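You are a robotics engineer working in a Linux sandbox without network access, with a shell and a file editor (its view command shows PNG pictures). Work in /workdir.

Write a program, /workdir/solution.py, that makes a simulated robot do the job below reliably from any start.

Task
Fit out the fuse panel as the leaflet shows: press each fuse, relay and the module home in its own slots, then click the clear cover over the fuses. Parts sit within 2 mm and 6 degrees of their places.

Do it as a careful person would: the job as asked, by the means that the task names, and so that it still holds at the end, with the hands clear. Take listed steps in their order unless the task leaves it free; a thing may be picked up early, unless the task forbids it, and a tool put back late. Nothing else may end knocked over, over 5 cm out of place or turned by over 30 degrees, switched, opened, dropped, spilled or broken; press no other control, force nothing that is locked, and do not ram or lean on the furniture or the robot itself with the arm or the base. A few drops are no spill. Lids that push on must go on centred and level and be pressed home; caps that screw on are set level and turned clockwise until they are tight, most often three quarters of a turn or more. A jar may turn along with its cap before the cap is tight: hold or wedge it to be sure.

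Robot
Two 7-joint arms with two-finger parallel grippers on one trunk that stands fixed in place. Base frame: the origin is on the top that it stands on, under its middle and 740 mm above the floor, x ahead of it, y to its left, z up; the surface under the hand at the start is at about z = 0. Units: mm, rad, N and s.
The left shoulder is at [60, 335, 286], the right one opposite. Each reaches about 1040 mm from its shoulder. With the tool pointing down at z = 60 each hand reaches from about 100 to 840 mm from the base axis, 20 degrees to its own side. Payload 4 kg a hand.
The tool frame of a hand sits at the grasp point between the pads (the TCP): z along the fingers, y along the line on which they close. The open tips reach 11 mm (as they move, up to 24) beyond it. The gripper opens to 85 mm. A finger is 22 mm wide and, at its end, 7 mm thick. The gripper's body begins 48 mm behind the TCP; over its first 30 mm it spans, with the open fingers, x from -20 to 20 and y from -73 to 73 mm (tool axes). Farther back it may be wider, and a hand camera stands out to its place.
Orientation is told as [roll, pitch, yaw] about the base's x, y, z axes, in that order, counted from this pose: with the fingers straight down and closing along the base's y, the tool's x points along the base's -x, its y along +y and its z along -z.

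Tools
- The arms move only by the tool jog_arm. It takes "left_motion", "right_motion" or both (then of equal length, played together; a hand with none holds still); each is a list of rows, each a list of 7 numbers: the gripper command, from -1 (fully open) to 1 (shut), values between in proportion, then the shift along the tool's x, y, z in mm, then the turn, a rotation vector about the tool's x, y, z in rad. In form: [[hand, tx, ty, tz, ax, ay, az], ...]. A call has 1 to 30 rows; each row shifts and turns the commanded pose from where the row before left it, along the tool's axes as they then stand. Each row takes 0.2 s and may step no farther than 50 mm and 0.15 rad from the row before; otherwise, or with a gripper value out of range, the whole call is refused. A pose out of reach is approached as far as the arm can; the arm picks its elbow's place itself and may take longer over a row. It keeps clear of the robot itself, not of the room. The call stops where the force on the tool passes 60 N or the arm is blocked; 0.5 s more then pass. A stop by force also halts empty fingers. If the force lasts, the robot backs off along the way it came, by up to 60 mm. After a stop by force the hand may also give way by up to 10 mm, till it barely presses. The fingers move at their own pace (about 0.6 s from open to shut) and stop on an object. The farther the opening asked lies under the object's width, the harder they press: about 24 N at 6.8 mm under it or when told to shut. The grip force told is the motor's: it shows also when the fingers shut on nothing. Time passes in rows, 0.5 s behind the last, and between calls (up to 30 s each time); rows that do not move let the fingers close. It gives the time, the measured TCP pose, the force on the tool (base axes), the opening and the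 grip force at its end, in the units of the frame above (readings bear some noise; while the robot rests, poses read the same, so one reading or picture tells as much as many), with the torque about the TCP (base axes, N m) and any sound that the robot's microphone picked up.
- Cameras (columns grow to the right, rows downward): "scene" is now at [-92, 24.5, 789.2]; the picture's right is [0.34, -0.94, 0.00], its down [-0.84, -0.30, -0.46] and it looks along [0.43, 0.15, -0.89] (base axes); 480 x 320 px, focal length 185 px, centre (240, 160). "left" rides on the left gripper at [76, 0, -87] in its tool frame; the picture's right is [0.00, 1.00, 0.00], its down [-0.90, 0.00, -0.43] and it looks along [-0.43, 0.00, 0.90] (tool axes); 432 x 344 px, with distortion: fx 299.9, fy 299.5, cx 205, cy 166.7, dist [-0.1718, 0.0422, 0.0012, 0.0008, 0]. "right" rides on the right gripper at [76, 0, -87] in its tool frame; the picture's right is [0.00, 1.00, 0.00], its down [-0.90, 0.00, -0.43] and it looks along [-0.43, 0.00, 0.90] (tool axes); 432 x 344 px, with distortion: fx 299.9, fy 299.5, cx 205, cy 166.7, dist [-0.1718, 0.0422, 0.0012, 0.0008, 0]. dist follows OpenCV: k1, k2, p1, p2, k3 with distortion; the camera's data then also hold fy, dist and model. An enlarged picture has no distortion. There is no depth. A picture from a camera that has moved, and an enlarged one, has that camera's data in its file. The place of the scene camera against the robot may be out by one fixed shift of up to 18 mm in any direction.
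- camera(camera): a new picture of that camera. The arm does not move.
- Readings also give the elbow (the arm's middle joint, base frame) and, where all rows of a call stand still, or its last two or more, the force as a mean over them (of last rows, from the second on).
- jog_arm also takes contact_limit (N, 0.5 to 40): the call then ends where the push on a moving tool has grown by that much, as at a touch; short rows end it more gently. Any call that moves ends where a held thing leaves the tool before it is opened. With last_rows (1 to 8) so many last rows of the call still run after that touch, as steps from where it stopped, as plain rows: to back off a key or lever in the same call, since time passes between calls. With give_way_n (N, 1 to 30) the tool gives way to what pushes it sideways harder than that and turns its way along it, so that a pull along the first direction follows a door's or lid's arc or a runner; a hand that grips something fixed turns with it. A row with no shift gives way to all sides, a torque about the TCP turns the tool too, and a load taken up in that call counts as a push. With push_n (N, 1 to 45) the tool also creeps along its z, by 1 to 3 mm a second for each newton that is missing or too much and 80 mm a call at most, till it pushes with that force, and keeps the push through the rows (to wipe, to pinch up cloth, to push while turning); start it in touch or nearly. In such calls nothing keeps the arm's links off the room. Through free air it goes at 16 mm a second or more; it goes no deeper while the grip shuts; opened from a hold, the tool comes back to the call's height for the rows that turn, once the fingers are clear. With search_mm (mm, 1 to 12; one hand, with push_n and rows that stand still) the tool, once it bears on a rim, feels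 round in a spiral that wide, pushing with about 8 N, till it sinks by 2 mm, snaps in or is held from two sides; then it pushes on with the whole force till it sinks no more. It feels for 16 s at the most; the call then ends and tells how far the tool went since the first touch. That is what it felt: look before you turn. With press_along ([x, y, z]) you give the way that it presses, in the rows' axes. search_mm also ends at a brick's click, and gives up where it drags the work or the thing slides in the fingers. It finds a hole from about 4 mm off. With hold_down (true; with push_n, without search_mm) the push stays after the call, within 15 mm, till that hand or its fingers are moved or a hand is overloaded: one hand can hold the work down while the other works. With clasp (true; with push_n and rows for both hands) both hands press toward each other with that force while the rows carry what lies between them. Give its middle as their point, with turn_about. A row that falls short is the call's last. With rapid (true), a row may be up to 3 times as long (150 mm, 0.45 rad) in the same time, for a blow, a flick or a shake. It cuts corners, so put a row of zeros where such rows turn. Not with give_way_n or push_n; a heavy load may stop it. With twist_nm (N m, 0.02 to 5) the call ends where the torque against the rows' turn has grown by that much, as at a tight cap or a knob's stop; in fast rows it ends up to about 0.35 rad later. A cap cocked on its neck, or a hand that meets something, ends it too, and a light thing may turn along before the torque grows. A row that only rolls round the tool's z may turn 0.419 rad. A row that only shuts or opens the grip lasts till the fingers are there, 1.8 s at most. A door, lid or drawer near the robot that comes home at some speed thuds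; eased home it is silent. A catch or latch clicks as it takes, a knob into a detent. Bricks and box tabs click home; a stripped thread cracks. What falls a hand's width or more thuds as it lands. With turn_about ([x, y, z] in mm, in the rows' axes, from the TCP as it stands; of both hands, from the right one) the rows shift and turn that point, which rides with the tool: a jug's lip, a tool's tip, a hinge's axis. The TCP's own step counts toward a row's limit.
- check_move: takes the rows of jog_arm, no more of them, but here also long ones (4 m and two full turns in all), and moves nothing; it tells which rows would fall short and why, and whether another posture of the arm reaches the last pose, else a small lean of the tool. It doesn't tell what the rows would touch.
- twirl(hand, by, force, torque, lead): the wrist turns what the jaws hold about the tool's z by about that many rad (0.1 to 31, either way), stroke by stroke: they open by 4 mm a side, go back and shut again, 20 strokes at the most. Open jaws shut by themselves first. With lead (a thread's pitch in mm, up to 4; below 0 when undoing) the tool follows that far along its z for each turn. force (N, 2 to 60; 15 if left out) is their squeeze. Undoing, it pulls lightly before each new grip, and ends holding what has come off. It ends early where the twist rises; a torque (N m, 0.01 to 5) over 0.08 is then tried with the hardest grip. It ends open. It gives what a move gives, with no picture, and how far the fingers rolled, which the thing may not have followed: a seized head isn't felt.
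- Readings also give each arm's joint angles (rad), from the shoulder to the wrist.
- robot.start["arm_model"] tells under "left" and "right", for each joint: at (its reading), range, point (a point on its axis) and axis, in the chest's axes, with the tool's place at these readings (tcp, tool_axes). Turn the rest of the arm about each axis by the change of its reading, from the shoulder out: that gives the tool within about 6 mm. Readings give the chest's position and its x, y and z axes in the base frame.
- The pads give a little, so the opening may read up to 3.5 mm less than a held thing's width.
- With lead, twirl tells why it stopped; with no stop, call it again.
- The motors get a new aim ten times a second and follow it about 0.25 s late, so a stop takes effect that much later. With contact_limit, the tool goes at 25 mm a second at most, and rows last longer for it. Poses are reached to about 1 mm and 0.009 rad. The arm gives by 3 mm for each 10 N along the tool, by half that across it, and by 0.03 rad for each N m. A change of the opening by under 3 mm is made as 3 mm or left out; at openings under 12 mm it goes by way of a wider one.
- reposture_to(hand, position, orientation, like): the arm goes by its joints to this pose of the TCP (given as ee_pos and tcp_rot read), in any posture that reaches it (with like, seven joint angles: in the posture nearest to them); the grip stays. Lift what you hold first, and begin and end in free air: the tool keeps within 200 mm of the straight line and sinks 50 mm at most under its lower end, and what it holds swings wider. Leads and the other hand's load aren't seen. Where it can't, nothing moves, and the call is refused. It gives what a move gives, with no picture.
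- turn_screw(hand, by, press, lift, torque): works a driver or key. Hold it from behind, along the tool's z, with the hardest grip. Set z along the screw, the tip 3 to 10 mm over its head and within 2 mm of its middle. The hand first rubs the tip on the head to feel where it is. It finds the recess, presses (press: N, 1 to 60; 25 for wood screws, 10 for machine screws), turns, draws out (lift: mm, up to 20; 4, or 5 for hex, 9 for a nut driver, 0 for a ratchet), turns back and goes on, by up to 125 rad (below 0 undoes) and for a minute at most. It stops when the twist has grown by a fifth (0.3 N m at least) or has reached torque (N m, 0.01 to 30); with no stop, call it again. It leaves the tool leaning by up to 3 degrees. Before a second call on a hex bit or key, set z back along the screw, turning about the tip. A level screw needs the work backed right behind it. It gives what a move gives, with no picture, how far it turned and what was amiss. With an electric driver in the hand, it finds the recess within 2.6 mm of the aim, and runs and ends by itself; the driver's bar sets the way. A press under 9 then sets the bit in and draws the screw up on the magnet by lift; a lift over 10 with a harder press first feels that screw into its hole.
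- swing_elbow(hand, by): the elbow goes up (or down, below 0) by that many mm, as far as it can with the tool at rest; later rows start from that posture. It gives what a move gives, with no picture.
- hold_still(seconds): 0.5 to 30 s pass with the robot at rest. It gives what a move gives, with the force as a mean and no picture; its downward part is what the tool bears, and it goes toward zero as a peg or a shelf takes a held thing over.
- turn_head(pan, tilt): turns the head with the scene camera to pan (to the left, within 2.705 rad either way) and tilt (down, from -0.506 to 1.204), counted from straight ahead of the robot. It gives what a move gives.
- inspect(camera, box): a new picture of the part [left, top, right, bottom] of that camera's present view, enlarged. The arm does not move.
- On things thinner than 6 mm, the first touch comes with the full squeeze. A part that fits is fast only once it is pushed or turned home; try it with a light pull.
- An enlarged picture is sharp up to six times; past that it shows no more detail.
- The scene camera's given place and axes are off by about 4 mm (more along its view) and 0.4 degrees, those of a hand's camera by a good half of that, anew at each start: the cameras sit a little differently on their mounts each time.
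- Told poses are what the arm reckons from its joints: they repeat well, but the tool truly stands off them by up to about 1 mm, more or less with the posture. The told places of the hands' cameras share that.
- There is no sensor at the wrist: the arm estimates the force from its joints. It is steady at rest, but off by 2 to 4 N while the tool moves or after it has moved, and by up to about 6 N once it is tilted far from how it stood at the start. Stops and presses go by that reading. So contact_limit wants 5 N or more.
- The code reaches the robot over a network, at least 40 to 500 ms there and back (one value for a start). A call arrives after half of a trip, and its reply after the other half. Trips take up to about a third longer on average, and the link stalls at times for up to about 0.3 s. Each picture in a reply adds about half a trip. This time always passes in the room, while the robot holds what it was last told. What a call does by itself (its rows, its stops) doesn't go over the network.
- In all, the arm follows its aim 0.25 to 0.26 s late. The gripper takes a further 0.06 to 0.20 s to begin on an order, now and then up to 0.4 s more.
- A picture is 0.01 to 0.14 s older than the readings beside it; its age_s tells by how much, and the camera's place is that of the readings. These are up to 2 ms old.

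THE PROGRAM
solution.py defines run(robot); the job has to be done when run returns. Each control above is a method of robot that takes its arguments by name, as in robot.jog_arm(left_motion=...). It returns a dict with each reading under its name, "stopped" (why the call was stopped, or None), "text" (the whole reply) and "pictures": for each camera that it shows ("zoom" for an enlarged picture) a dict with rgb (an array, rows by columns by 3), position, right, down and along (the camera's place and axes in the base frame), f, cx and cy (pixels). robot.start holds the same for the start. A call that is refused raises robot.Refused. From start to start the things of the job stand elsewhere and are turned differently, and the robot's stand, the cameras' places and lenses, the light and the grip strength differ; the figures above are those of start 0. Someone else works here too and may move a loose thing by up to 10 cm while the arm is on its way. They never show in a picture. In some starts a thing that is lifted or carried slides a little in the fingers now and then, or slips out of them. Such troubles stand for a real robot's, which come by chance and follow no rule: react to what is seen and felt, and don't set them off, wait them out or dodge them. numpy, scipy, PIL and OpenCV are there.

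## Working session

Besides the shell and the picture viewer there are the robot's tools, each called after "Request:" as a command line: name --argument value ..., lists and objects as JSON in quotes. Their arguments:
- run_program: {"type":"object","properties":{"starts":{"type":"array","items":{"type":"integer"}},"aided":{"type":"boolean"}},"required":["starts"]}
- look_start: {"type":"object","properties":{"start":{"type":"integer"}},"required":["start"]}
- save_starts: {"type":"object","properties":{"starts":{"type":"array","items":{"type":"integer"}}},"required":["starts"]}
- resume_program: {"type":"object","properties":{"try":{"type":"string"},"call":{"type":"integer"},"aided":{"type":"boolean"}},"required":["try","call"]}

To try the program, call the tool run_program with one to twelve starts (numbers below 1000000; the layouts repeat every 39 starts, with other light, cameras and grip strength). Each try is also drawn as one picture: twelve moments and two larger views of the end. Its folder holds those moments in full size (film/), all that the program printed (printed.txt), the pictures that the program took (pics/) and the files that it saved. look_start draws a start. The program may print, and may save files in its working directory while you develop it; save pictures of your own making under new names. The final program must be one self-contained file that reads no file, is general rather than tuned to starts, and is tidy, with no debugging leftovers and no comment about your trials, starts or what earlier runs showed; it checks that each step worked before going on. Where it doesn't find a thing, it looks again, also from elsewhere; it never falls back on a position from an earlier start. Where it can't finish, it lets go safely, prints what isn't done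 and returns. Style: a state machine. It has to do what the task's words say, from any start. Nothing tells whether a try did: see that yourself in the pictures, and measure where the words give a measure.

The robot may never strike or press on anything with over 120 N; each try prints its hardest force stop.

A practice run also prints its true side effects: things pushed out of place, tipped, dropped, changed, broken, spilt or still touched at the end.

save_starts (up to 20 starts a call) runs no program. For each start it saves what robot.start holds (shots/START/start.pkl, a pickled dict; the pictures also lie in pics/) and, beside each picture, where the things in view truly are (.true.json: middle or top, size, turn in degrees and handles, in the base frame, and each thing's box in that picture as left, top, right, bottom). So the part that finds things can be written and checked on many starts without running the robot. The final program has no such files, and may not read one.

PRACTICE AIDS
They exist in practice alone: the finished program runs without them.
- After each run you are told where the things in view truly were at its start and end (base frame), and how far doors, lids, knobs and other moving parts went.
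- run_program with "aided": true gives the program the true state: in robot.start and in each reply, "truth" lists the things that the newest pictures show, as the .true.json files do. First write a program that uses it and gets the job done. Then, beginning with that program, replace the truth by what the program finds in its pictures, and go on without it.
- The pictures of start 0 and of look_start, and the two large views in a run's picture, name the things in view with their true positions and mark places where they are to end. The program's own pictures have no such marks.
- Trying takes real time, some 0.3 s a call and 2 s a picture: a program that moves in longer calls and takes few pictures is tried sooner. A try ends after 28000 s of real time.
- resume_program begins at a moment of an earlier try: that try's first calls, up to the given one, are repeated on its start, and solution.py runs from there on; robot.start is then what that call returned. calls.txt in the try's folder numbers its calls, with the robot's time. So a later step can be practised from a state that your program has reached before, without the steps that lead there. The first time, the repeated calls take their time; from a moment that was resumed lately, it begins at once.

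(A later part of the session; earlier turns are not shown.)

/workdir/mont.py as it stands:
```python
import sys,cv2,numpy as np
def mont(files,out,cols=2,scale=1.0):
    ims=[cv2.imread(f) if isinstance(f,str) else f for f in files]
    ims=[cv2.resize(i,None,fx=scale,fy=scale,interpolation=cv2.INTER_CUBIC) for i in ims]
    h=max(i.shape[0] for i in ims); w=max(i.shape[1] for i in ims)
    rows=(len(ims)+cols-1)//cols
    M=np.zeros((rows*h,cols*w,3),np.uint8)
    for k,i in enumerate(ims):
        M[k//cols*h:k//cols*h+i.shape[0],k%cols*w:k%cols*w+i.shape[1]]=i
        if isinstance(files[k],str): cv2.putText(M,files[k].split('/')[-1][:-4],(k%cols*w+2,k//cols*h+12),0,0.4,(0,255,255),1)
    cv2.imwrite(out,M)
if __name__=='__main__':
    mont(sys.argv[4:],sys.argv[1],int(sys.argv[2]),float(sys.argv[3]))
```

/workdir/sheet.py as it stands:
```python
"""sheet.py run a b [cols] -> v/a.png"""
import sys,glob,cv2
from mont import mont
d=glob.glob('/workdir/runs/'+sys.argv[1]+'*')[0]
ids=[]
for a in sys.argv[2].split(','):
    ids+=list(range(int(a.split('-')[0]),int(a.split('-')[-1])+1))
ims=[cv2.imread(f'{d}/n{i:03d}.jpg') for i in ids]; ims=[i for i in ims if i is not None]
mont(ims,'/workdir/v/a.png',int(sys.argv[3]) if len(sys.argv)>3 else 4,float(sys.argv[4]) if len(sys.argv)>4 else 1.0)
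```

View /workdir/v/a.png

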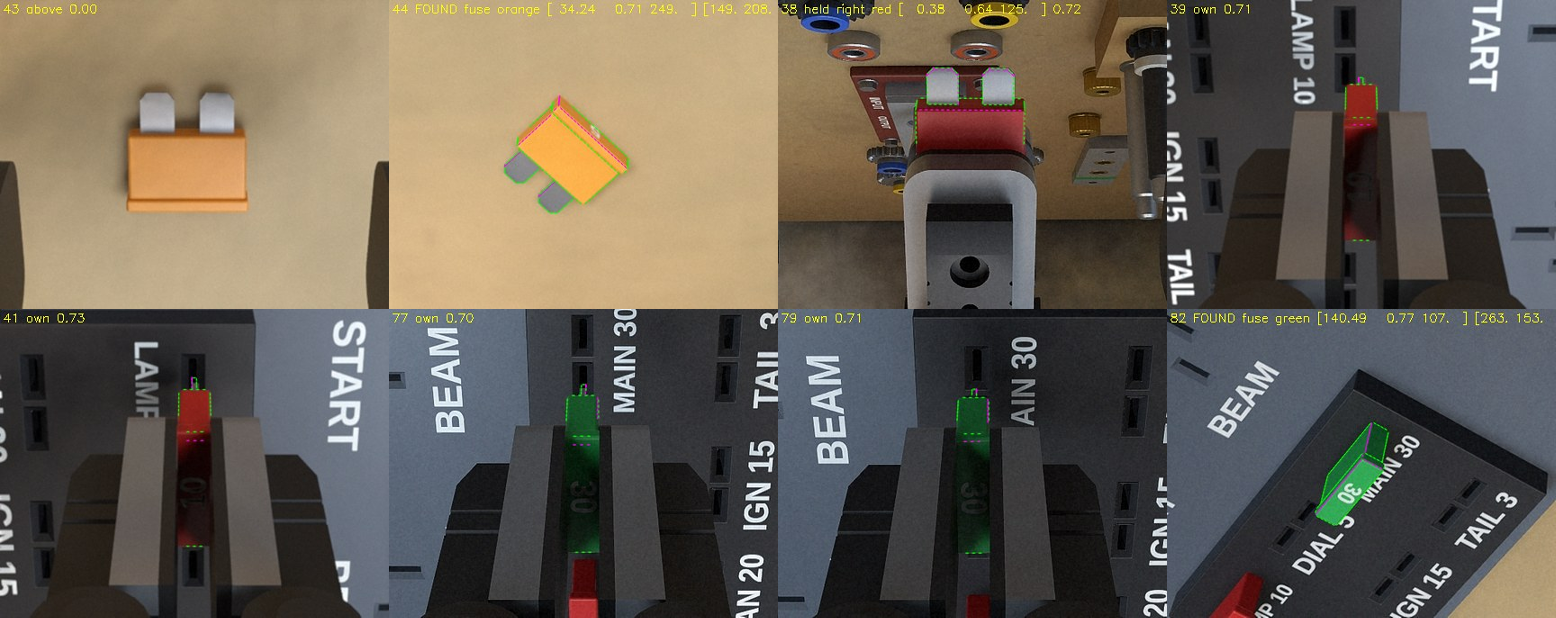

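```bash
cd /workdir && cat > lg.sh <<'E'
#!/bin/bash
# lg.sh run from to [extra-exclude]
awk -v a=${2:-0} -v b=${3:-999999} '{n=substr($1,2)+0; if(n>=a&&n<=b)print}' runs/$1/log.txt | grep -v -E "^\[[0-9]*\] (--|no )|force on the tool changed|> heard${4:+|$4}" | sed -e 's/  */ /g; s/\[ /[/g' | cut -c1-170
E
chmod +x lg.sh; ./lg.sh 019_start8 390 1500 'pads|panel #' | head -170
```

```text
[390] pressed -0.82 ['snap']
[390] ===== yellow fuse (FAN 20)
[394] FOUND fuse orange [36.24 0.55 228. ] [150. 209. 3.] #81 s=0.91 k=0.92 [146.17 213.51 4.28 40.57 79.87 -43.18]
[407] FOUND fuse green [140.49 0.77 107. ] [263. 153. 41.] #82 s=0.75 k=0.00 [261.76 155.1 31.76 -0.51 -0.62 179.97]
[460] FOUND module orange [20.89 0.75 150. ] [449. 209. 14.] #101 s=0.75 k=0.64 [430.87 219.42 8.88 108.86 -34.18 103.74]
[469] FOUND fuse orange [34.12 0.44 117. ] [377. -59. 17.] #104 s=0.64 k=0.00 [383.08 -59.94 15.22 -126.47 -1.34 126.96]
[510] FOUND fuse orange [31.34 0.71 95. ] [300. -91. 16.] #125 s=0.80 k=0.00 [304.01 -92.21 7.12 -7.99 -24.9 -1.29]
[512] FOUND fuse orange [28.93 0.66 85. ] [240. -91. 16.] #127 s=0.76 k=0.00 [241.46 -92.37 6.82 -9.47 -11.62 -0.99]
[556] FOUND fuse yellow [60.54 0.5 226. ] [225. 468. 3.] #142 s=0.73 k=0.85 [223.96 472.9 3.49 54.63 74.18 -58.15]
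[557] grasp left fetch 6.27 18.3 30.3 0.71
[560] above #143 s=0.91 k=0.91 [-1.49 -0.36 0.14 0.51 -1.14 0.78]
[565] width 18.4 [0.6 -0.2 2. ] 26.6
[569] SETBACK yellow fuse (FAN 20) put_down the left hand did not get where it was sent (stopped in row 16 (left hand): the held thing left the tool; the commanded pose i
[571] ===== yellow fuse (FAN 20)
[575] FOUND fuse yellow [48.75 0.69 162. ] [487. 78. 3.] #144 s=0.89 k=0.94 [490.61 81.83 4.13 94.35 42.93 -99.9 ]
[576] grasp left fetch 6.27 18.3 30.3 0.87
[579] above #145 s=0.82 k=0.90 [-1.15 -0.21 0.48 -0.07 0.64 -0.54]
[584] width 19.1 [-1.2 -0.2 5.4] 26.8
[592] ===== yellow fuse (FAN 20)
[596] FOUND fuse yellow [49.67 0.75 202. ] [391. -160. 3.] #146 s=0.90 k=0.89 [388.15 -155.09 3.98 42.55 79.61 -44.27]
[597] grasp left offer 1 18.3 30.3 0.35
[600] above #147 s=0.90 k=0.90 [-2.18 -0.65 -0.4 -0.08 0.74 -0.14]
[605] width 18.4 [0.1 -0.3 0.9] 26.6
[610] held left yellow [51.71 0.54 227. ] #148 s=0.85 k=0.83 [-1.84 -0.01 -1.16 -0.05 0.64 -0.04]
[615] held left yellow [50.4 0.61 165. ] #151 s=0.83 k=0.84 [1.42 -0.05 1.02 0.07 -1.7 0.01]
[617] taken 5.5 None 5.0 [1.3 -0.7 -2. ] [-0.5 1.1 -1.7]
[621] held right yellow [51.11 0.67 162. ] #153 s=0.75 k=0.82 [-0.05 0.5 0.26 -0.34 0.02 0.02]
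[627] own #154 s=0.73 k=0.27 [0.05 0.94 1.11 1.54 0. -0.02]
[630] own #156 s=0.79 k=0.36 [-0.03 -0.02 0.72 -6.3 0. 0.02]
[633] off [0.23 0.14 8.58 0.11 -0.17 0.03] 7.87
[634] push 17 [1.14 0.09 1.82] [0.2 -0.3 18.6] ['snap']
[640] touch 0.12 ['snap']
[641] push 25 [-0.14 -1.08 -0.18] [-1.1 -2.2 22.6] ['snap']
[643] pressed 0.32 ['snap']
[643] ===== blue fuse (IGN 15)
[646] grasp left offer 1 18.3 30.3 0.38
[650] above #158 s=0.06 k=0.07 [-6.14 11.44 -5.11 23.24 -24.61 91.23]
[650] SETBACK blue fuse (IGN 15) pick the part is no longer there
[652] ===== blue fuse (IGN 15)
[657] FOUND fuse blue [215.87 0.75 238. ] [131. 13. 3.] #159 s=0.74 k=0.71 [129.06 19.37 3.06 57.42 77.3 -56.29]
[658] grasp left offer 1 18.3 30.3 0.39
[661] above #160 s=0.91 k=0.91 [-1.3 -0.73 -0.32 -1.35 -2.29 -0.15]
[666] width 18.4 [0.8 -1.1 0. ] 26.3
[669] SETBACK blue fuse (IGN 15) hand_over the left hand did not get where it was sent (stopped in row 12 (left hand): the held thing left the tool; the commanded pose is
[671] ===== blue fuse (IGN 15)
[675] FOUND fuse blue [220.47 0.68 191. ] [382. 5. 3.] #161 s=0.89 k=0.92 [380.63 10.19 3.41 58.2 72.49 -61.09]
[676] grasp left offer 1 18.3 30.3 0.35
[679] above #162 s=0.91 k=0.90 [-1.68 -0.95 -0.56 -0.05 0.3 -0.26]
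[684] width 18.4 [-1.9 -0.7 0. ] 26.7
[688] held left blue [223.33 0.49 220. ] #163 s=0.85 k=0.81 [-1.64 -0.01 -0.62 -0. 1.16 0.01]
[693] held left blue [223.15 0.56 160. ] #166 s=0.81 k=0.80 [1.16 -0.04 0.87 0.01 -1.12 0.14]
[695] taken 5.5 None 5.0 [0.2 -1.1 -2.2] [0.9 -0.4 -1.9]
[699] held right blue [222.42 0.66 151. ] #168 s=0.73 k=0.84 [0. -0.25 0.6 -0.9 -0.02 0.01]
[705] own #169 s=0.67 k=0.37 [0.08 1.08 1.32 2.02 0.01 -0.04]
[708] own #171 s=0.71 k=0.16 [-0.02 -0.17 0.57 -5.19 -0.02 0. ]
[711] off [0.36 -0.37 9.81 -0.27 0.1 0.03] 8.09
[712] push 17 [1.46 -0.09 1.56] [-0.7 -2.6 19. ] ['snap']
[718] touch 0.07 ['snap']
[719] push 25 [-0.83 0.25 -0.73] [-2. -5.3 25.3] ['snap']
[721] pressed -0.23 ['snap']
[721] ===== purple fuse (TAIL 3)
[724] grasp left offer 1 18.3 30.3 0.35
[727] above #173 s=0.90 k=0.89 [-1.96 -0.65 -0.5 0.06 1. -0.35]
[732] width 18.4 [-0.9 -0.9 1.1] 26.6
[736] held left grey [265.22 0.38 183. ] #174 s=0.83 k=0.78 [-1.55 -0. -0.88 -0.01 0.16 -0. ]
[741] held left purple [263.28 0.44 153. ] #177 s=0.84 k=0.83 [1.36 -0.04 1.04 0.06 -1.02 -0.01]
[743] taken 5.5 None 5.0 [0.3 -1.7 -2.6] [-1. 1. -2.2]
[747] held right purple [262.86 0.5 125. ] #179 s=0.72 k=0.83 [-0.08 -0.33 0.11 -0.52 0.01 0.04]
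[753] own #180 s=0.63 k=0.25 [0.1 0.36 0.06 3.62 0. -0.04]
[756] own #182 s=0.65 k=0.27 [-0.04 0.71 0.04 8.05 -0. 0.01]
[759] off [0.12 -0.46 8.8 -0.2 -0.24 0.27] 5.52
[760] push 17 [1.45 -0.13 1.38] [0.1 -2.4 18.9] []
[761] push 21 [1.5 -0.03 1.08] [0.6 -3.4 21.7] []
[762] push 25 [1.06 -0.13 0.19] [0.5 -3.5 24.5] []
[764] stands #184 s=0.45 k=0.00 [-0. -0.02 0.44 -1.84 0.04 0.01]
[772] held right purple [262.76 0.53 109. ] #186 s=0.70 k=0.82 [-0.01 -0.73 2.62 -8.62 0.03 -0. ]
[778] own #187 s=0.61 k=0.31 [-0.02 0.46 0.5 0.2 -0. 0.01]
[781] own #189 s=0.62 k=0.33 [-0.04 0.85 0.83 0.29 0.02 0.02]
[784] off [0.54 -0.18 9.13 -0.09 -0.24 0.02] 8.01
[785] push 17 [-0.15 0.26 0.84] [-1.3 -3.5 17.2] ['snap']
[791] touch 0.19 ['snap']
[792] push 25 [-1.31 -0.56 -0.51] [-1.6 -2.6 22.6] ['snap']
[794] pressed -0.01 ['snap']
[794] ===== black relay (START)
[797] grasp left offer 1 28.0 40.0 0.32
[800] above #191 s=0.81 k=0.74 [-0.36 -0.05 0.09 0.08 -0.43 -0.56]
[805] width 28.1 [1.8 -1.2 -0.7] 26.5
[810] rolls [0.72 0.28 0.43 0.37]
[810] held left grey [300. 0.01 91. ] #192 s=0.70 k=0.72 [-0. 0.33 -0.33 0.09 0.14 0.07]
[815] rolls [0.71 0.32 0.41 0.37]
[815] held left grey [240. 0.01 79.5 ] #195 s=0.65 k=0.71 [-0.11 -2.04 -1.49 -2.92 -0.32 0.04]
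[817] taken 13.0 None 28.4 [0.6 -2.5 -2.2] [0. 1.8 -5.4]
[821] rolls [0.7 0.27 0.37 0.33]
[821] held right grey [0. 0. 75.] #197 s=0.63 k=0.70 [0.33 0.15 -0.37 0.3 -0.07 -0.14]
[827] own #198 s=0.71 k=0.24 [-0.05 0.03 -0.27 0.06 1.76 -0.13]
[830] own #200 s=0.71 k=0.34 [-0.24 0.01 -0.08 -0.02 1.84 -0.08]
[833] off [-0.17 -0.01 13.2 -0.36 0.33 -0.11] 12.6
[834] push 17 [-0.37 -0.01 -0.46] [-0.7 -1.9 14.6] ['snap']
[840] touch 0.47 ['snap']
[841] push 25 [0.47 -0.2 -0.03] [-1.9 -2.7 23.4] ['snap']
[843] pressed 0.17 ['snap']
[843] ===== blue relay (BEAM)
[847] grasp left offer 1 28.0 40.0 0.32
[850] above #202 s=0.74 k=0.68 [0.81 -0.36 0.34 -0.53 0.39 -0.17]
[855] width 28.1 [-3. -0.4 -2.2] 26.3
[860] rolls [0.74 0.25 0.44 0.35]
[860] held left blue [222.55 0.4 175. ] #203 s=0.75 k=0.74 [-0.01 -0.18 -0.54 0.47 -0.22 -0.28]
[865] rolls [0.63 0.3 0.38 0.38]
[865] held left grey [213.08 0.31 124. ] #206 s=0.59 k=0.63 [-0.09 -1.47 -1.57 -2.65 -0.06 0.06]
[867] taken 13.0 None 28.4 [-0.3 -0.7 -1.8] [1.3 0.4 -2.8]
[871] rolls [0.52 0.2 0.3 0.27]
[871] held right blue [223.81 0.48 131. ] #208 s=0.55 k=0.52 [-0.15 -0.02 0.12 0.49 0.19 -0.2 ]
[877] own #209 s=0.70 k=0.24 [-0.01 0.11 -0.02 -0.12 1.24 -0.07]
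[880] own #211 s=0.69 k=0.18 [-0.55 0.14 -0.28 -0.15 5.05 -0.04]
[883] off [-0.86 0.22 13.46 0.04 -0.09 -0.08] 12.85
[884] push 17 [0.66 -0.04 0.15] [-2.3 -1.8 16.5] ['snap']
[890] touch 1.48 ['snap']
[891] push 25 [-0.64 -0.28 -0.22] [-2.1 -1.7 24.2] ['snap']
[893] pressed 0.18 ['snap']
[893] ===== black relay (HORN)
[893] SETBACK black relay (HORN) approach there is no way to take the part
[895] ===== black relay (HORN)
[912] FOUND relay grey [217.5 0.13 63. ] [554. 498. 10.] #214 s=0.64 k=0.00 [553.85 498.32 -3.13 1.37 -2.5 89.8 ]
[912] SETBACK black relay (HORN) approach there is no way to take the part
[914] ===== black relay (HORN)
[928] FOUND relay grey [214.29 0.12 58. ] [555. 496. 16.] #216 s=0.61 k=0.06 [555.08 509.28 15.82 5.15 128.55 -121.69]
[928] SETBACK black relay (HORN) approach there is no way to take the part
[930] ===== black relay (HORN)
[944] FOUND relay grey [222.86 0.12 57. ] [556. 497. 25.] #218 s=0.68 k=0.00 [556.82 497.7 11.07 -0.93 -5.41 89.64]
[944] SETBACK black relay (HORN) approach there is no way to take the part
[946] ===== black relay (HORN)
[953] FOUND relay grey [190. 0.04 70.5 ] [555. 496. 15.] #219 s=0.55 k=0.06 [554.55 509.22 14.17 93.6 -1.76 0.96]
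[953] SETBACK black relay (HORN) approach there is no way to take the part
[955] ===== black relay (HORN)
[969] FOUND relay grey [214.29 0.12 56. ] [556. 497. 25.] #221 s=0.70 k=0.00 [557.47 497.38 14.74 -8.29 -4.77 179.38]
[969] SETBACK black relay (HORN) approach there is no way to take the part
[971] ===== black relay (HORN)
[985] FOUND relay grey [220. 0.11 57. ] [555. 498. 11.] #223 s=0.75 k=0.00 [556.8 498.44 -1.77 3.18 -8.05 -0.47]
[985] SETBACK black relay (HORN) approach there is no way to take the part
[987] ===== black relay (HORN)
[1002] FOUND relay grey [33. 0.17 115. ] [545. 297. 16.] #226 s=0.61 k=0.01 [543.77 283.79 14.01 -86.02 6.93 0.01]
[1003] grasp left fetch 10.34 37.0 49.0 0.18
[1006] above #227 s=0.50 k=0.52 [0.45 0.28 -6.23 0.58 0.04 0.91]
[1011] width 0.0 [-2.4 -0.3 -0.4] 21.5
[1012] SETBACK black relay (HORN) pick the fingers did not shut on the part
[1014] ===== black relay (HORN)
[1111] FOUND relay grey [210.67 0.17 133.5 ] [223. 217. 35.] #245 s=0.65 k=0.00 [224.19 218.81 19.58 4.35 -7.28 89.98]
[1114] grasp right plug 0 28.0 35.0 0.38
[1117] above #246 s=0.45 k=0.38 [-0.91 -3.01 23.34 90.96 88.91 55.87]
[1117] SETBACK black relay (HORN) pick the part is no longer there
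[1119] ===== black relay (HORN)
[1257] FOUND relay grey [222.86 0.08 84. ] [448. -38. 14.] #286 s=0.76 k=0.72 [439.56 -48.68 15.25 -85.75 29.14 -30.07]
[1258] grasp right fetch 5.56 28.0 40.0 0.24
[1261] above #287 s=0.88 k=0.00 [0.44 0.61 -1.28 -1.56 0.36 0.18]
[1266] width 28.1 [-1.4 -2.2 1.3] 26.7
[1274] ===== black relay (HORN)
[1284] FOUND relay grey [31.2 0.2 128. ] [518. -89. 25.] #288 s=0.75 k=0.00 [519.75 -87.59 11.14 -0.87 -12.43 84.09]
[1285] grasp right fetch 7.96 28.0 40.0 0.19
[1288] above #289 s=0.00 k=0.00 [3.67 -23.16 -3.87 0. 0. 90. ]
[1288] SETBACK black relay (HORN) pick the part is no longer there
[1290] ===== black relay (HORN)
[1294] FOUND relay grey [12. 0.09 58. ] [391. -158. 14.] #290 s=0.83 k=0.75 [378.09 -166.94 10.28 -80.37 49.15 -47.65]
[1295] grasp right offer 1 28.0 40.0 0.32
[1298] above #291 s=0.75 k=0.68 [1.16 1.43 -0.07 0.22 -0.37 -0.67]
[1303] width 28.1 [-0.2 -1.8 1.2] 26.9
[1308] rolls [0.7 0.28 0.39 0.36]
[1308] held right grey [0. 0.02 102. ] #292 s=0.70 k=0.70 [-0.04 0.68 0.71 0.66 0.11 0.06]
[1313] rolls [0.56 0.27 0.29 0.3 ]
[1313] held right grey [0. 0.01 111. ] #295 s=0.60 k=0.56 [-0.16 -0.7 -0.27 0.23 -0.34 0.04]
[1315] taken 13.0 None 28.1 [0.8 5.8 -2.1] [0.1 -4.3 -2.9]
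```

```bash
cd /workdir && ./lg.sh 019_start8 1315 1500 'pads|panel #' | head -40; echo; ./lg.sh 019_start1 0 420 'pads|panel #' | head -90
```

```text
[1315] taken 13.0 None 28.1 [0.8 5.8 -2.1] [0.1 -4.3 -2.9]
[1319] rolls [0.58 0.27 0.25 0.35]
[1319] held left grey [300. 0.01 91. ] #297 s=0.65 k=0.58 [-0.28 -0.05 0.19 -0.06 1.52 -0.27]
[1325] own #298 s=0.89 k=0.00 [-0.11 0.04 -0.54 0.01 -1.81 -0.01]
[1328] own #300 s=0.89 k=0.00 [-0.11 0.05 -0.56 0.01 -1.84 0.01]
[1331] off [0.47 -0.19 12.86 0.1 0.07 -0.23] 13.18
[1332] push 17 [-0.71 0.24 -1.41] [-3.2 -1. 10.4] ['snap']
[1338] touch -1.57 ['snap']
[1339] push 25 [-0.74 -0.44 -2.17] [-2.7 -2.5 18.8] ['snap']
[1341] pressed -2.07 ['snap']
[1341] ===== ignition module
[1342] grasp left offer 1 58.0 70.0 0.43
[1345] above #302 s=0.82 k=0.72 [-2.04 0.76 1.11 0.28 0.49 1.02]
[1350] width 58.0 [-0.8 0.1 -1.8] 26.8
[1354] rolls [0.55 0.4 ]
[1354] held left orange [18.98 0.48 203. ] #303 s=0.71 k=0.55 [-0.29 -0.05 0.42 -0.03 -0.44 0.03]
[1359] rolls [0.66 0.43]
[1359] held left orange [19.12 0.49 186. ] #306 s=0.72 k=0.66 [0.94 -0.05 -0.92 0.1 -0.43 0.22]
[1361] taken 20.0 None 24.5 [-0.1 0.3 -1. ] [1.1 0. -2.5]
[1365] rolls [0.64 0.4 ]
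[1365] held right orange [19.64 0.54 202. ] #308 s=0.68 k=0.64 [0.27 -1.92 0.18 0.23 0.32 -0.11]
[1371] own #309 s=0.68 k=0.00 [-0.02 -0.19 0.39 -1.12 -0.11 0.04]
[1374] own #311 s=0.68 k=0.00 [-0.02 -0.19 0.5 -1.05 -0.12 0.01]
[1377] off [0.45 0.11 13.06 0.09 -0.31 -0.34] 20.16
[1378] push 17 [0.05 -0.17 -0.37] [-0.1 -1.2 15.3] ['snap']
[1384] touch -0.12 ['snap']
[1385] push 25 [-0.24 0.22 -0.72] [-1.7 -1.9 24.4] ['snap']
[1387] pressed -0.62 ['snap']
[1387] ===== flasher relay
[1391] grasp left offer 1 30.0 42.0 0.32
[1394] above #313 s=0.85 k=0.83 [-0.01 0.91 -0.46 0.03 -0.03 108.99]
[1399] width 29.9 [-1.7 -0.2 -0.9] 26.8
[1403] rolls [0.75 0.23 0.3 0.16 0.33 0.35 0.18 0.22 0.52 0.22 0.27 0.2 ]
[1403] held left grey [200. 0.03 86. ] #314 s=0.84 k=0.75 [0.06 0.17 0.29 -0.03 -0.01 -2.59]
[1408] rolls [0.76 0.19 0.27 0.18 0.17 0.32 0.18 0.26 0.15 0.2 0.13 0.22]
[1408] held left grey [180. 0.03 75.5 ] #317 s=0.66 k=0.76 [-0.11 0.02 -0.06 -0.52 -0.55 0.28]
[1410] taken 17.0 None 29.2 [0.5 -0.3 -2.6] [0. 1.7 -3. ]
[1414] rolls [0.73 0.22 0.22 0.17 0.13 0.32 0.17 0.25 0.14 0.25 0.21 0.19]
[1414] held right grey [240. 0.01 90. ] #319 s=0.68 k=0.73 [-0.08 -0.07 -0.34 -0.04 0.07 -0.14]
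[1420] own #320 s=0.72 k=0.00 [0.35 0.04 -0.01 -0.02 -0.38 -1.45]

[7] left [1.53 -3.32 3.55 -0.01 -0.04 0.19]
[15] right [0.48 -0.34 -0.62 0. -0.02 0.22]
[20] sheet #1 s=0.74 k=0.00 [501.85 187.87 -3.93 -0.44 0.46 0.89]
[27] FOUND fuse green [128.96 0.62 108. ] [162. 216. 3.] #3 s=0.73 k=0.80 [157.32 219.55 3.69 33.64 85.67 -34.48]
[28] FOUND relay grey [30. 0.05 41. ] [173. 272. 14.] #4 s=0.77 k=0.70 [179.67 262.29 12.28 -88.09 -24.26 24.22]
[29] FOUND cover grey [0. 0.02 59. ] [240. 185. 31.] #5 s=0.63 k=0.23 [240.21 184.63 14.36 -0.35 -2.01 -0.35]
[33] FOUND fuse orange [28.36 0.74 149. ] [382. 244. 3.] #6 s=0.83 k=0.92 [388.58 243.61 4.88 125.65 4.58 -124.04]
[34] FOUND fuse red [2.54 0.58 202. ] [371. 101. 3.] #7 s=0.89 k=0.86 [374.11 94.89 1.71 -85.77 52.31 89.43]
[36] FOUND module orange [20.92 0.8 137. ] [375. 317. 13.] #9 s=0.76 k=0.58 [397.33 314.77 11.82 -4.72 -88.97 -4.34]
[46] FOUND relay blue [220. 0.62 136. ] [420. 45. 14.] #10 s=0.71 k=0.64 [407.37 46.68 14.23 -64.25 75.09 -74.37]
[50] FOUND flasher grey [0. 0.03 95. ] [504. -56. 15.] #11 s=0.62 k=0.64 [517.82 -46.17 15.94 28.91 -86.69 25.56]
[57] FOUND fuse blue [223.2 0.48 157. ] [345. 470. 3.] #12 s=0.82 k=0.89 [350.62 466.97 3.99 -107.05 27.69 111.64]
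[58] FOUND fuse yellow [48.09 0.68 193. ] [279. 415. 3.] #13 s=0.77 k=0.85 [280.78 409.37 3.02 -77.36 62.28 80.52]
[71] FOUND relay grey [25.71 0.07 94. ] [274. -171. 14.] #15 s=0.81 k=0.83 [267.53 -159.93 11.82 -25.24 113.36 -111.86]
[74] ===== red fuse (LAMP 10)
[77] grasp left offer 1 18.3 30.3 0.34
[80] above #16 s=0.86 k=0.86 [-0.83 -0.06 -0.41 0.24 0.6 0.4 ]
[85] width 18.4 [0.9 -1.6 0.6] 24.1
[88] > stopped in row 22 (left hand): the held thing left the tool; the commanded pose is now the measured one
[88] SETBACK red fuse (LAMP 10) hand_over the left hand did not get where it was sent (stopped in row 22 (left hand): the held thing left the tool; the commanded pose is 
[90] ===== red fuse (LAMP 10)
[99] FOUND fuse purple [273.71 0.56 160. ] [422. 163. 3.] #19 s=0.76 k=0.78 [426.25 157.64 3.51 -97.73 42.1 100.73]
[112] FOUND fuse red [8.06 0.51 132. ] [217. 34. 5.] #26 s=0.59 k=0.00 [217.47 34.53 -1.12 0.11 -10.25 176.4 ]
[112] SETBACK red fuse (LAMP 10) approach there is no way to take the part
[114] ===== red fuse (LAMP 10)
[118] FOUND fuse red [3.16 0.86 132. ] [233. -29. 17.] #27 s=0.59 k=0.59 [233.07 -35.39 17.1 -67.56 69.65 69.83]
[119] grasp left offer 1 18.3 30.3 0.33
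[122] above #28 s=0.69 k=0.65 [-0.82 0.98 -5.29 -0.49 34.63 3.41]
[123] ===== red fuse (LAMP 10)
[124] grasp left offer 1 18.3 30.3 0.38
[127] above #29 s=0.63 k=0.63 [-2.54 -0.54 6.02 -1.23 1.36 -0.16]
[132] width 0.0 [0.3 -1.5 1.3] 17.1
[133] SETBACK red fuse (LAMP 10) pick the fingers did not shut on the part
[135] ===== red fuse (LAMP 10)
[139] FOUND fuse red [2.93 0.87 142. ] [235. -36. 19.] #30 s=0.72 k=0.72 [234.27 -39.64 20.1 -90. 94.38 44.57]
[142] grasp right offer 1 18.3 30.3 0.39
[145] above #31 s=0.54 k=0.51 [-0.95 4.58 6.02 -1.95 -17.18 -5.33]
[150] width 0.0 [1.1 0.2 -0.7] 18.7
[151] SETBACK red fuse (LAMP 10) pick the fingers did not shut on the part
[153] ===== red fuse (LAMP 10)
[157] FOUND fuse red [1.82 0.81 163. ] [234. -27. 16.] #32 s=0.79 k=0.86 [233.37 -32.34 18.3 -99.91 96.96 37.95]
[158] grasp right offer 1 18.3 30.3 0.39
[161] above #33 s=0.70 k=0.90 [2.4 3.6 0.33 -4.78 -18.87 17.82]
[162] ===== red fuse (LAMP 10)
[165] grasp left offer 1 18.3 22.8 0.24
[168] above #34 s=0.68 k=0.61 [3.46 -4.13 -0.49 -3.08 -24.56 -14.53]
[169] ===== red fuse (LAMP 10)
[170] grasp left offer 1 18.3 30.3 0.34
[173] above #35 s=0.52 k=0.50 [0.61 1.35 -2.8 2.26 -3.35 -2.08]
[178] width 0.0 [-0.8 0.2 1.2] 17.1
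[179] SETBACK red fuse (LAMP 10) pick the fingers did not shut on the part
[181] ===== red fuse (LAMP 10)
[189] FOUND fuse red [2.38 0.67 189. ] [238. -31. 29.] #37 s=0.55 k=0.56 [237.89 -35.8 25.49 -47.41 42.07 80.85]
[190] grasp left offer 1 18.3 30.3 0.39
[193] above #38 s=0.49 k=0.52 [46.49 4.08 35.43 -159.67 2.08 49.37]
[194] ===== red fuse (LAMP 10)
[197] grasp right fetch 5.37 18.3 30.3 0.7
[200] above #39 s=0.68 k=0.00 [0.65 -1.83 -13.98 -11.85 3.53 -1.27]
[201] ===== red fuse (LAMP 10)
[204] grasp left fetch 7.17 18.3 30.3 0.35
[207] above #40 s=0.50 k=0.71 [-6.79 7.29 5.18 16.69 -2.36 7.26]
[208] ===== red fuse (LAMP 10)
[208] SETBACK red fuse (LAMP 10) approach there is no way to take the part
[210] ===== orange fuse (DIAL 5)
[211] grasp left offer 1 18.3 30.3 0.38
[214] above #41 s=0.00 k=0.00 [0. 0. 0. 0. 0. 0.]
[214] SETBACK orange fuse (DIAL 5) pick the part is no longer there
[216] ===== orange fuse (DIAL 5)
[238] FOUND fuse orange [28.89 0.74 146. ] [383. 244. 3.] #42 s=0.82 k=0.91 [388.69 243.76 4.68 124.27 4.45 -125.1 ]
[240] grasp left offer 1 18.3 30.3 0.38
[243] above #44 s=0.00 k=0.00 [0. 0. 0. 0. 0. 0.]
[243] SETBACK orange fuse (DIAL 5) pick the part is no longer there
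[245] ===== orange fuse (DIAL 5)
[267] FOUND fuse orange [28.89 0.74 146. ] [383. 244. 3.] #45 s=0.82 k=0.91 [388.75 243.6 4.79 124.5 4.74 -125.07]
[269] grasp left offer 1 18.3 30.3 0.38
[272] above #47 s=0.00 k=0.00 [0. 0. 0. 0. 0. 0.]
[272] SETBACK orange fuse (DIAL 5) pick the part is no longer there
[274] ===== orange fuse (DIAL 5)
[296] FOUND fuse orange [28.97 0.73 158. ] [382. 243. 3.] #48 s=0.82 k=0.91 [388.45 243.43 4.87 124.09 4.28 -125.03]
[298] grasp left offer 1 18.3 30.3 0.38
[301] above #50 s=0.00 k=0.00 [0. 0. 0. 0. 0. 0.]
[301] SETBACK orange fuse (DIAL 5) pick the part is no longer there
[303] ===== orange fuse (DIAL 5)
[325] FOUND fuse orange [28.65 0.74 151. ] [382. 244. 3.] #51 s=0.85 k=0.90 [388.55 243.76 4.25 119.87 5.96 -129.5 ]
[327] grasp left offer 1 18.3 30.3 0.32
[330] above #53 s=0.00 k=0.00 [0. 0. 0. 0. 0. 0.]
[330] SETBACK orange fuse (DIAL 5) pick the part is no longer there
[332] ===== orange fuse (DIAL 5)
[354] FOUND fuse orange [28.36 0.73 150. ] [382. 244. 3.] #54 s=0.81 k=0.92 [388.58 243.63 4.75 126.19 4.62 -123.68]
[356] grasp left offer 1 18.3 30.3 0.39
```

```bash
cd /workdir && for s in 1 8 10; do echo == $s; grep -E "> .*left the tool|thud|\] width" runs/019_start$s/log.txt | cut -c1-100 | awk '{printf "%s %s %s | ", $1,$2,$3} END{print ""}'; done; ./lg.sh 019_start10 0 420 'pads|panel #' | head -100
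```

```text
== 1
[85] width 18.4 | [88] > stopped | [132] width 0.0 | [150] width 0.0 | [178] width 0.0 | [564] width 19.0 | [646] width 18.4 | [1242] width 18.4 | [1307] width 18.4 | [1372] width 18.4 | [1404] > stopped | [1503] width 18.4 | 
== 8
[149] width 18.4 | [312] width 19.1 | [353] width 18.4 | [565] width 18.4 | [569] > heard: | [584] width 19.1 | [605] width 18.4 | [666] width 18.4 | [669] > heard: | [684] width 18.4 | [732] width 18.4 | [805] width 28.1 | [855] width 28.1 | [1011] width 0.0 | [1266] width 28.1 | [1303] width 28.1 | [1350] width 58.0 | [1399] width 29.9 | 
== 10
[194] width 19.2 | [420] width 18.5 | [611] width 18.5 | [1313] width 18.5 | [1986] width 19.2 | [2073] width 18.5 | [2185] width 18.5 | [2230] width 18.5 | [2339] width 18.7 | [3076] width 28.1 | [3124] width 28.1 | [3170] width 28.1 | [3218] width 58.5 | [3268] width 29.9 | 
[7] left [3.14 1.53 5.89 -0.02 -0.03 0.06]
[14] right [1.06 -1.6 -5.12 0. -0.02 0. ]
[19] sheet #1 s=0.78 k=0.00 [519.48 228.07 11.29 -0.22 0.24 4.12]
[26] FOUND fuse green [135.76 0.59 169. ] [141. 137. 3.] #3 s=0.88 k=0.92 [135.38 139.72 3.87 19.05 87.17 -15.21]
[27] FOUND fuse orange [32.1 0.68 230. ] [193. 290. 3.] #4 s=0.75 k=0.77 [198.69 287.91 4.4 -119.18 18.07 119.33]
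[28] FOUND cover grey [214.29 0.21 98. ] [238. 185. 31.] #5 s=0.63 k=0.22 [238.18 184.27 13.75 -0.74 -2.64 -0.37]
[32] FOUND fuse yellow [50.84 0.75 174. ] [389. 339. 3.] #6 s=0.82 k=0.86 [383.98 342.11 1.32 20.61 86.23 -19.67]
[39] FOUND fuse red [1.58 0.49 231. ] [186. 39. 3.] #7 s=0.83 k=0.92 [192. 38.94 6.35 -123.41 2.65 127.8 ]
[40] FOUND relay grey [210. 0.03 58. ] [136. -62. 14.] #8 s=0.84 k=0.81 [131.87 -74.82 12.56 -89.34 13.69 -12.77]
[44] FOUND flasher grey [212. 0.12 124. ] [418. 39. 15.] #9 s=0.68 k=0.68 [401.81 35.07 15.16 -67.44 66.13 -50.98]
[45] FOUND module orange [21.28 0.77 182. ] [437. 122. 13.] #10 s=0.79 k=0.30 [451.98 140.04 10.77 38.96 -82.81 38.32]
[52] FOUND fuse blue [218.68 0.68 223. ] [155. 425. 3.] #11 s=0.72 k=0.74 [157.69 420.23 3.82 -91.05 53.67 89.44]
[56] FOUND fuse purple [265.48 0.43 169. ] [306. 439. 3.] #12 s=0.83 k=0.93 [305.64 445.54 4.7 64.78 69.53 -65.79]
[65] FOUND relay grey [210. 0.05 86. ] [133. -167. 14.] #13 s=0.84 k=0.77 [134.15 -181.43 10.82 -89.89 -2.49 2.58]
[69] FOUND relay blue [222.86 0.48 175. ] [363. -169. 14.] #14 s=0.78 k=0.70 [367.54 -181.26 14.11 -89.84 -16.85 17.32]
[69] ===== red fuse (LAMP 10)
[70] grasp right offer 1 18.3 30.3 0.36
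[73] above #15 s=0.00 k=0.00 [0. 0. 0. 0. 0. 0.]
[73] SETBACK red fuse (LAMP 10) pick the part is no longer there
[75] ===== red fuse (LAMP 10)
[79] FOUND fuse red [0. 0.61 179. ] [185. 40. 3.] #16 s=0.81 k=0.90 [191.4 40.08 3.27 -123.33 2.28 127.16]
[80] grasp right offer 1 18.3 30.3 0.36
[83] above #17 s=0.00 k=0.00 [0. 0. 0. 0. 0. 0.]
[83] SETBACK red fuse (LAMP 10) pick the part is no longer there
[85] ===== red fuse (LAMP 10)
[89] FOUND fuse red [0. 0.62 168. ] [185. 40. 3.] #18 s=0.80 k=0.90 [191.38 39.88 3.36 -123.42 2.23 127.09]
[90] grasp right offer 1 18.3 30.3 0.36
[93] above #19 s=0.00 k=0.00 [0. 0. 0. 0. 0. 0.]
[93] SETBACK red fuse (LAMP 10) pick the part is no longer there
[95] ===== red fuse (LAMP 10)
[99] FOUND fuse red [0. 0.62 167. ] [185. 40. 3.] #20 s=0.80 k=0.90 [191.37 39.85 3.3 -123.47 2.33 127.21]
[100] grasp right offer 1 18.3 30.3 0.36
[103] above #21 s=0.00 k=0.00 [0. 0. 0. 0. 0. 0.]
[103] SETBACK red fuse (LAMP 10) pick the part is no longer there
[105] ===== red fuse (LAMP 10)
[109] FOUND fuse red [0. 0.62 172. ] [185. 40. 3.] #22 s=0.80 k=0.90 [191.37 39.77 3.36 -123.47 2.24 127.07]
[110] grasp right offer 1 18.3 30.3 0.36
[113] above #23 s=0.00 k=0.00 [0. 0. 0. 0. 0. 0.]
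[113] SETBACK red fuse (LAMP 10) pick the part is no longer there
[115] ===== red fuse (LAMP 10)
[119] FOUND fuse red [0. 0.62 169. ] [185. 40. 3.] #24 s=0.81 k=0.90 [191.5 39.77 3.26 -123.45 2.45 127.31]
[120] grasp right offer 1 18.3 30.3 0.36
[123] above #25 s=0.00 k=0.00 [0. 0. 0. 0. 0. 0.]
[123] SETBACK red fuse (LAMP 10) pick the part is no longer there
[125] ===== red fuse (LAMP 10)
[129] FOUND fuse red [0.54 0.62 181. ] [185. 40. 3.] #26 s=0.81 k=0.90 [191.52 40.08 3.31 -123.47 2.2 127.08]
[130] grasp right offer 1 18.3 30.3 0.36
[133] above #27 s=0.00 k=0.00 [0. 0. 0. 0. 0. 0.]
[133] SETBACK red fuse (LAMP 10) pick the part is no longer there
[135] ===== red fuse (LAMP 10)
[139] FOUND fuse red [0. 0.62 173. ] [185. 41. 3.] #28 s=0.80 k=0.90 [191.48 40.52 3.19 -123.46 2.37 127.19]
[140] grasp right offer 1 18.3 30.3 0.36
[143] above #29 s=0.00 k=0.00 [0. 0. 0. 0. 0. 0.]
[143] SETBACK red fuse (LAMP 10) pick the part is no longer there
[145] ===== red fuse (LAMP 10)
[149] FOUND fuse red [0. 0.62 178. ] [185. 40. 3.] #30 s=0.80 k=0.91 [191.44 39.99 3.21 -123.45 2.25 127.13]
[150] grasp right offer 1 18.3 30.3 0.36
[153] above #31 s=0.00 k=0.00 [0. 0. 0. 0. 0. 0.]
[153] SETBACK red fuse (LAMP 10) pick the part is no longer there
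[155] ===== red fuse (LAMP 10)
[159] FOUND fuse red [0. 0.63 171. ] [185. 40. 3.] #32 s=0.80 k=0.90 [191.55 39.87 3.01 -123.38 2.16 127.15]
[160] grasp right offer 1 18.3 30.3 0.36
[163] above #33 s=0.00 k=0.00 [0. 0. 0. 0. 0. 0.]
[163] SETBACK red fuse (LAMP 10) pick the part is no longer there
[165] ===== red fuse (LAMP 10)
[169] FOUND fuse red [0. 0.63 171. ] [185. 40. 3.] #34 s=0.80 k=0.90 [191.29 39.69 3.27 -123.44 2.27 127.18]
[170] grasp right offer 1 18.3 30.3 0.36
[173] above #35 s=0.00 k=0.00 [0. 0. 0. 0. 0. 0.]
[173] SETBACK red fuse (LAMP 10) pick the part is no longer there
[175] ===== red fuse (LAMP 10)
[179] FOUND fuse red [0. 0.62 180. ] [185. 40. 3.] #36 s=0.80 k=0.90 [191.53 39.9 3.36 -123.62 2.04 126.85]
[180] grasp right offer 1 18.3 30.3 0.37
[183] above #37 s=0.00 k=0.00 [0. 0. 0. 0. 0. 0.]
[183] SETBACK red fuse (LAMP 10) pick the part is no longer there
[185] ===== orange fuse (DIAL 5)
[186] grasp right fetch 6.37 18.3 30.3 0.86
[189] above #38 s=0.88 k=0.91 [0.07 -0.28 0.17 -0.89 -0.44 -0.93]
[194] width 19.2 [-0.1 -2.9 1.5] 27.0
[202] ===== orange fuse (DIAL 5)
[215] FOUND fuse orange [29.48 0.63 183. ] [469. -40. 3.] #39 s=0.88 k=0.91 [474.14 -36.85 1.46 104.56 33.63 -108.08]
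[216] grasp right offer 1 18.3 30.3 0.36
[219] above #40 s=0.00 k=0.00 [0. 0. 0. 0. 0. 0.]
[219] SETBACK orange fuse (DIAL 5) pick the part is no longer there
[221] ===== orange fuse (DIAL 5)
[234] FOUND fuse orange [30. 0.63 199. ] [470. -40. 3.] #41 s=0.88 k=0.91 [474.23 -36.61 1.42 104.75 33.63 -108.01]
[235] grasp right offer 1 18.3 30.3 0.36
[238] above #42 s=0.00 k=0.00 [0. 0. 0. 0. 0. 0.]
[238] SETBACK orange fuse (DIAL 5) pick the part is no longer there
[240] ===== orange fuse (DIAL 5)
[253] FOUND fuse orange [29.52 0.63 197. ] [470. -40. 3.] #43 s=0.88 k=0.91 [474.28 -36.71 1.55 104.44 33.61 -108.33]
[254] grasp right offer 1 18.3 30.3 0.36
[257] above #44 s=0.00 k=0.00 [0. 0. 0. 0. 0. 0.]
[257] SETBACK orange fuse (DIAL 5) pick the part is no longer there
[259] ===== orange fuse (DIAL 5)
[272] FOUND fuse orange [29.52 0.63 200. ] [470. -40. 3.] #45 s=0.88 k=0.91 [474.53 -36.64 1.47 104.59 33.6 -108.1 ]
[273] grasp right offer 1 18.3 30.3 0.36
[276] above #46 s=0.00 k=0.00 [0. 0. 0. 0. 0. 0.]
[276] SETBACK orange fuse (DIAL 5) pick the part is no longer there
[278] ===== orange fuse (DIAL 5)
[291] FOUND fuse orange [29.47 0.64 179. ] [470. -40. 3.] #47 s=0.88 k=0.91 [474.49 -36.93 1.71 104.49 33.63 -108.27]
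```

```bash
cd /workdir && grep -n "sits badly\|in the way\|made out" runs/019_start10/log.txt runs/019_start1/log.txt | cut -c1-150; ./lg.sh 019_start10 605 650;  ./lg.sh 019_start10 1305 1345; ./lg.sh 019_start1 1365 1420
```

```text
runs/019_start10/log.txt:278:[447] SETBACK green fuse (MAIN 30) plug the part sits badly in the fingers
runs/019_start10/log.txt:410:[637] SETBACK yellow fuse (FAN 20) plug the part sits badly in the fingers
runs/019_start10/log.txt:708:[2100] SETBACK blue fuse (IGN 15) plug something is in the way over the seat
runs/019_start10/log.txt:737:[2211] SETBACK blue fuse (IGN 15) plug the part sits badly in the fingers
runs/019_start10/log.txt:761:[2256] SETBACK purple fuse (TAIL 3) plug the part sits badly in the fingers
runs/019_start10/log.txt:779:[2343] SETBACK purple fuse (TAIL 3) hand_over the part can't be made out in the fingers
runs/019_start1/log.txt:310:[673] SETBACK green fuse (MAIN 30) plug the part sits badly in the fingers
[606] above #93 s=0.86 k=0.86 [-0.95 -0.03 -0.16 -0.48 1.13 -0.64]
[611] width 18.5 [0.5 -1.3 2.7] 26.7
[615] held left yellow [48.65 0.49 225. ] #94 s=0.82 k=0.76 [-0.49 0.02 -0.67 -0.05 -1.4 -0.04]
[620] taker pads #95 s=0.83 k=0.00 [0.42 -0.28 -0.64 -0. -0. -0.01]
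[620] giver pads #96 s=0.57 k=0.00 [-0.55 -0.49 0.55 0. -0. 0.01]
[620] held left yellow [49.25 0.51 168.5 ] #97 s=0.81 k=0.73 [0.7 -0.06 0.59 0.04 -0.39 -0.07]
[622] taken 5.5 None 5.2 [-0.6 -3.9 -1.4] [-0.5 2.2 3.8]
[626] taker pads #98 s=0.75 k=0.00 [0.6 -0.11 -0.25 -0. 0. 0. ]
[626] held right yellow [51.33 0.72 125. ] #99 s=0.67 k=0.69 [0.15 -0.19 0.9 -1.01 -0.01 -0.06]
[632] own #100 s=0.72 k=0.25 [-0.03 1.04 1.11 3.64 0. 0.01]
[633] panel #101 s=0.84 k=0.10 [-0.77 -0.48 -0.06 0.03 0.06 -0.02]
[635] own #102 s=0.70 k=0.25 [0.05 0.02 0.33 -2.52 -0.01 -0.02]
[636] panel #103 s=0.84 k=0.17 [0.07 -0.08 -0.81 -0.03 0.02 0.01]
[637] SETBACK yellow fuse (FAN 20) plug the part sits badly in the fingers
[645] ===== yellow fuse (FAN 20)
[1305] grasp right fetch 6.27 18.3 30.3 0.88
[1308] above #156 s=0.89 k=0.87 [0.58 1.16 -0.15 0.43 -2.34 -0.14]
[1313] width 18.5 [0. -3.3 -0.4] 26.7
[1321] ===== blue fuse (IGN 15)
[1367] above #143 s=0.86 k=0.85 [-1.78 -1.11 0.91 -0.26 -0.45 -0.38]
[1372] width 18.4 [-0.1 -0.8 0.6] 24.0
[1377] held left yellow [46.06 0.45 218. ] #144 s=0.83 k=0.77 [-1.42 -0.02 -2.69 -0.02 -0.47 -0.01]
[1382] taker pads #145 s=0.47 k=0.00 [0.95 -0.87 -1.83 -0. -0.01 0.01]
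[1382] giver pads #146 s=0.42 k=0.00 [-0.41 -0.53 -0.16 0. -0.01 0. ]
[1382] held left yellow [44.5 0.51 148.5 ] #147 s=0.81 k=0.73 [1.53 -0.05 1.3 0.05 -0.82 0.03]
[1384] taken 4.9 None 5.4 [-1. -1.6 1.7] [0.3 -1.4 -0.8]
[1388] taker pads #148 s=0.31 k=0.00 [0.36 -0.33 -0.73 -0. -0. 0. ]
[1388] held right yellow [45.32 0.58 163. ] #149 s=0.73 k=0.73 [-0. 0.85 1.37 -0.07 0. 0.01]
[1395] SETBACK yellow fuse (FAN 20) plug the right hand has no way to where it is needed
[1404] > stopped in row 1 (right hand): the held thing left the tool; the commanded pose is now the measured one
[1406] ===== yellow fuse (FAN 20)
```

```bash
cd /workdir && python sheet.py 019_start1 26,27,28,29,30,31,32,33,34,35,37,39 4 0.9
```

```text
(no output)
```

View /workdir/v/a.png

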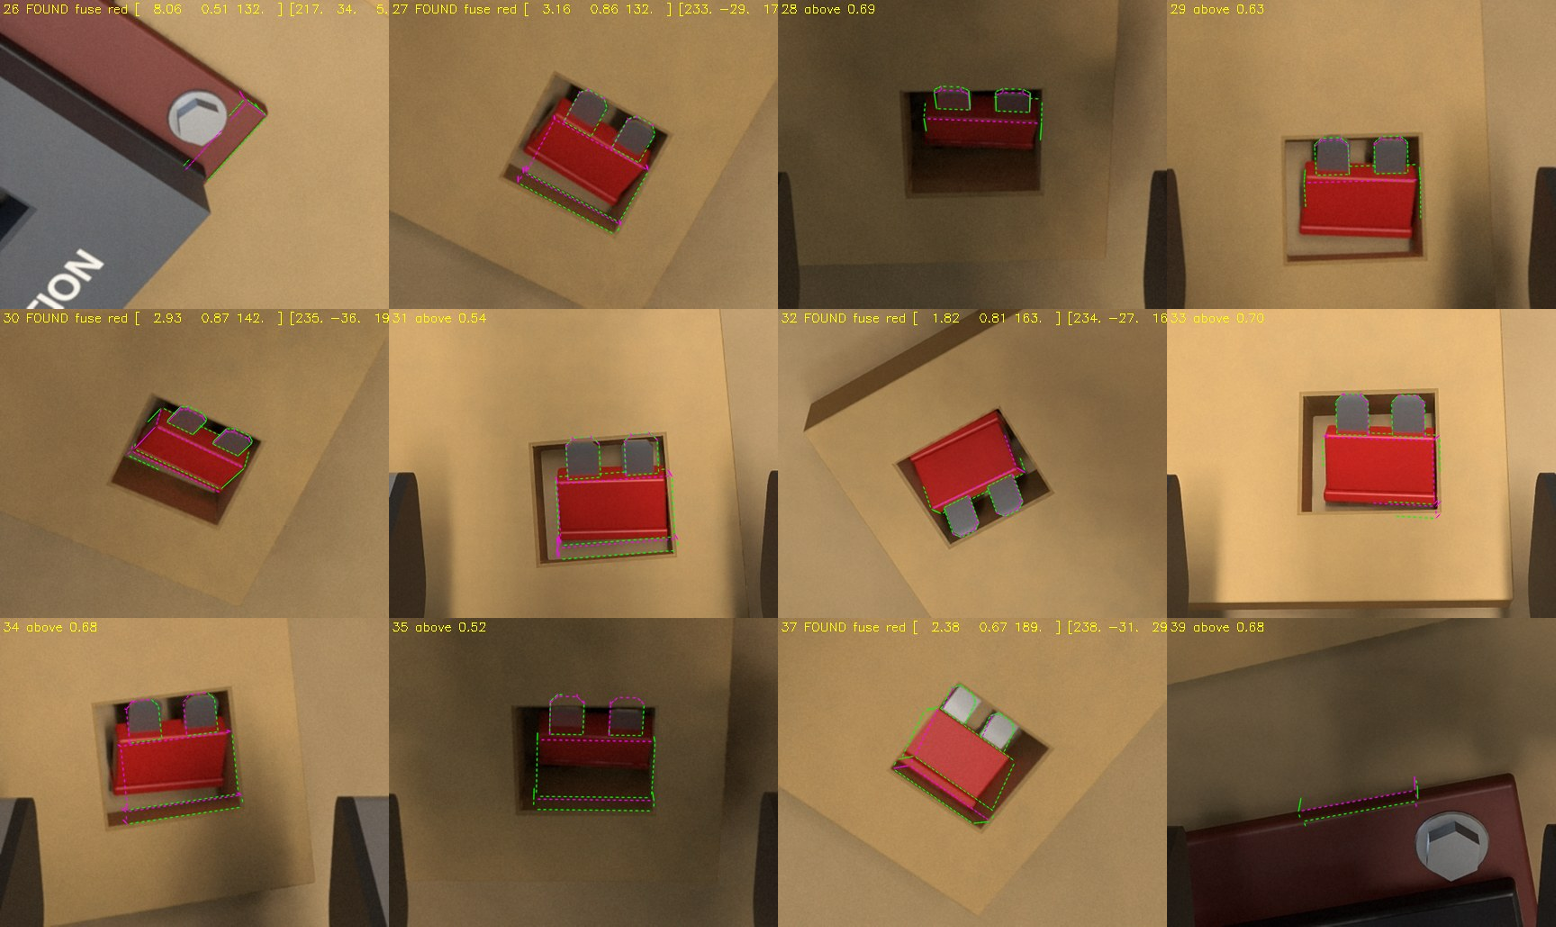

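```bash
cd /workdir && df -h /workdir | tail -1; du -sh runs; ls runs/019_start8/pics | head -8; ls runs/019_start8 | grep -v '^n[0-9]' ; sed -n 1,30p runs/019_start8/calls.txt | cut -c1-150
```

```text
/dev/vda        252G  2.4G   79G   3% /
942M	runs
000_left.json
000_left.png
000_right.json
000_right.png
000_scene.json
000_scene.png
004_zoom.json
004_zoom.png
calls.txt
film
film.png
log.txt
pics
printed.txt
solution.py
1 4.5 s jog_arm
2 5.9 s jog_arm
3 6.2 s inspect
4 7.7 s jog_arm
5 8.0 s inspect
6 9.6 s jog_arm
7 9.9 s inspect
8 16.9 s jog_arm
9 18.5 s jog_arm
10 19.7 s jog_arm
11 20.0 s inspect
12 21.4 s jog_arm
13 21.6 s inspect
14 23.2 s jog_arm
15 23.5 s inspect
16 24.0 s camera
17 24.4 s camera
18 24.9 s inspect
19 25.4 s camera
20 25.8 s inspect
21 26.4 s check_move
22 29.7 s jog_arm
23 30.0 s inspect
24 30.5 s check_move
25 32.6 s jog_arm
26 33.0 s inspect
27 33.4 s inspect
28 33.9 s inspect
29 34.5 s inspect
30 35.2 s inspect
```

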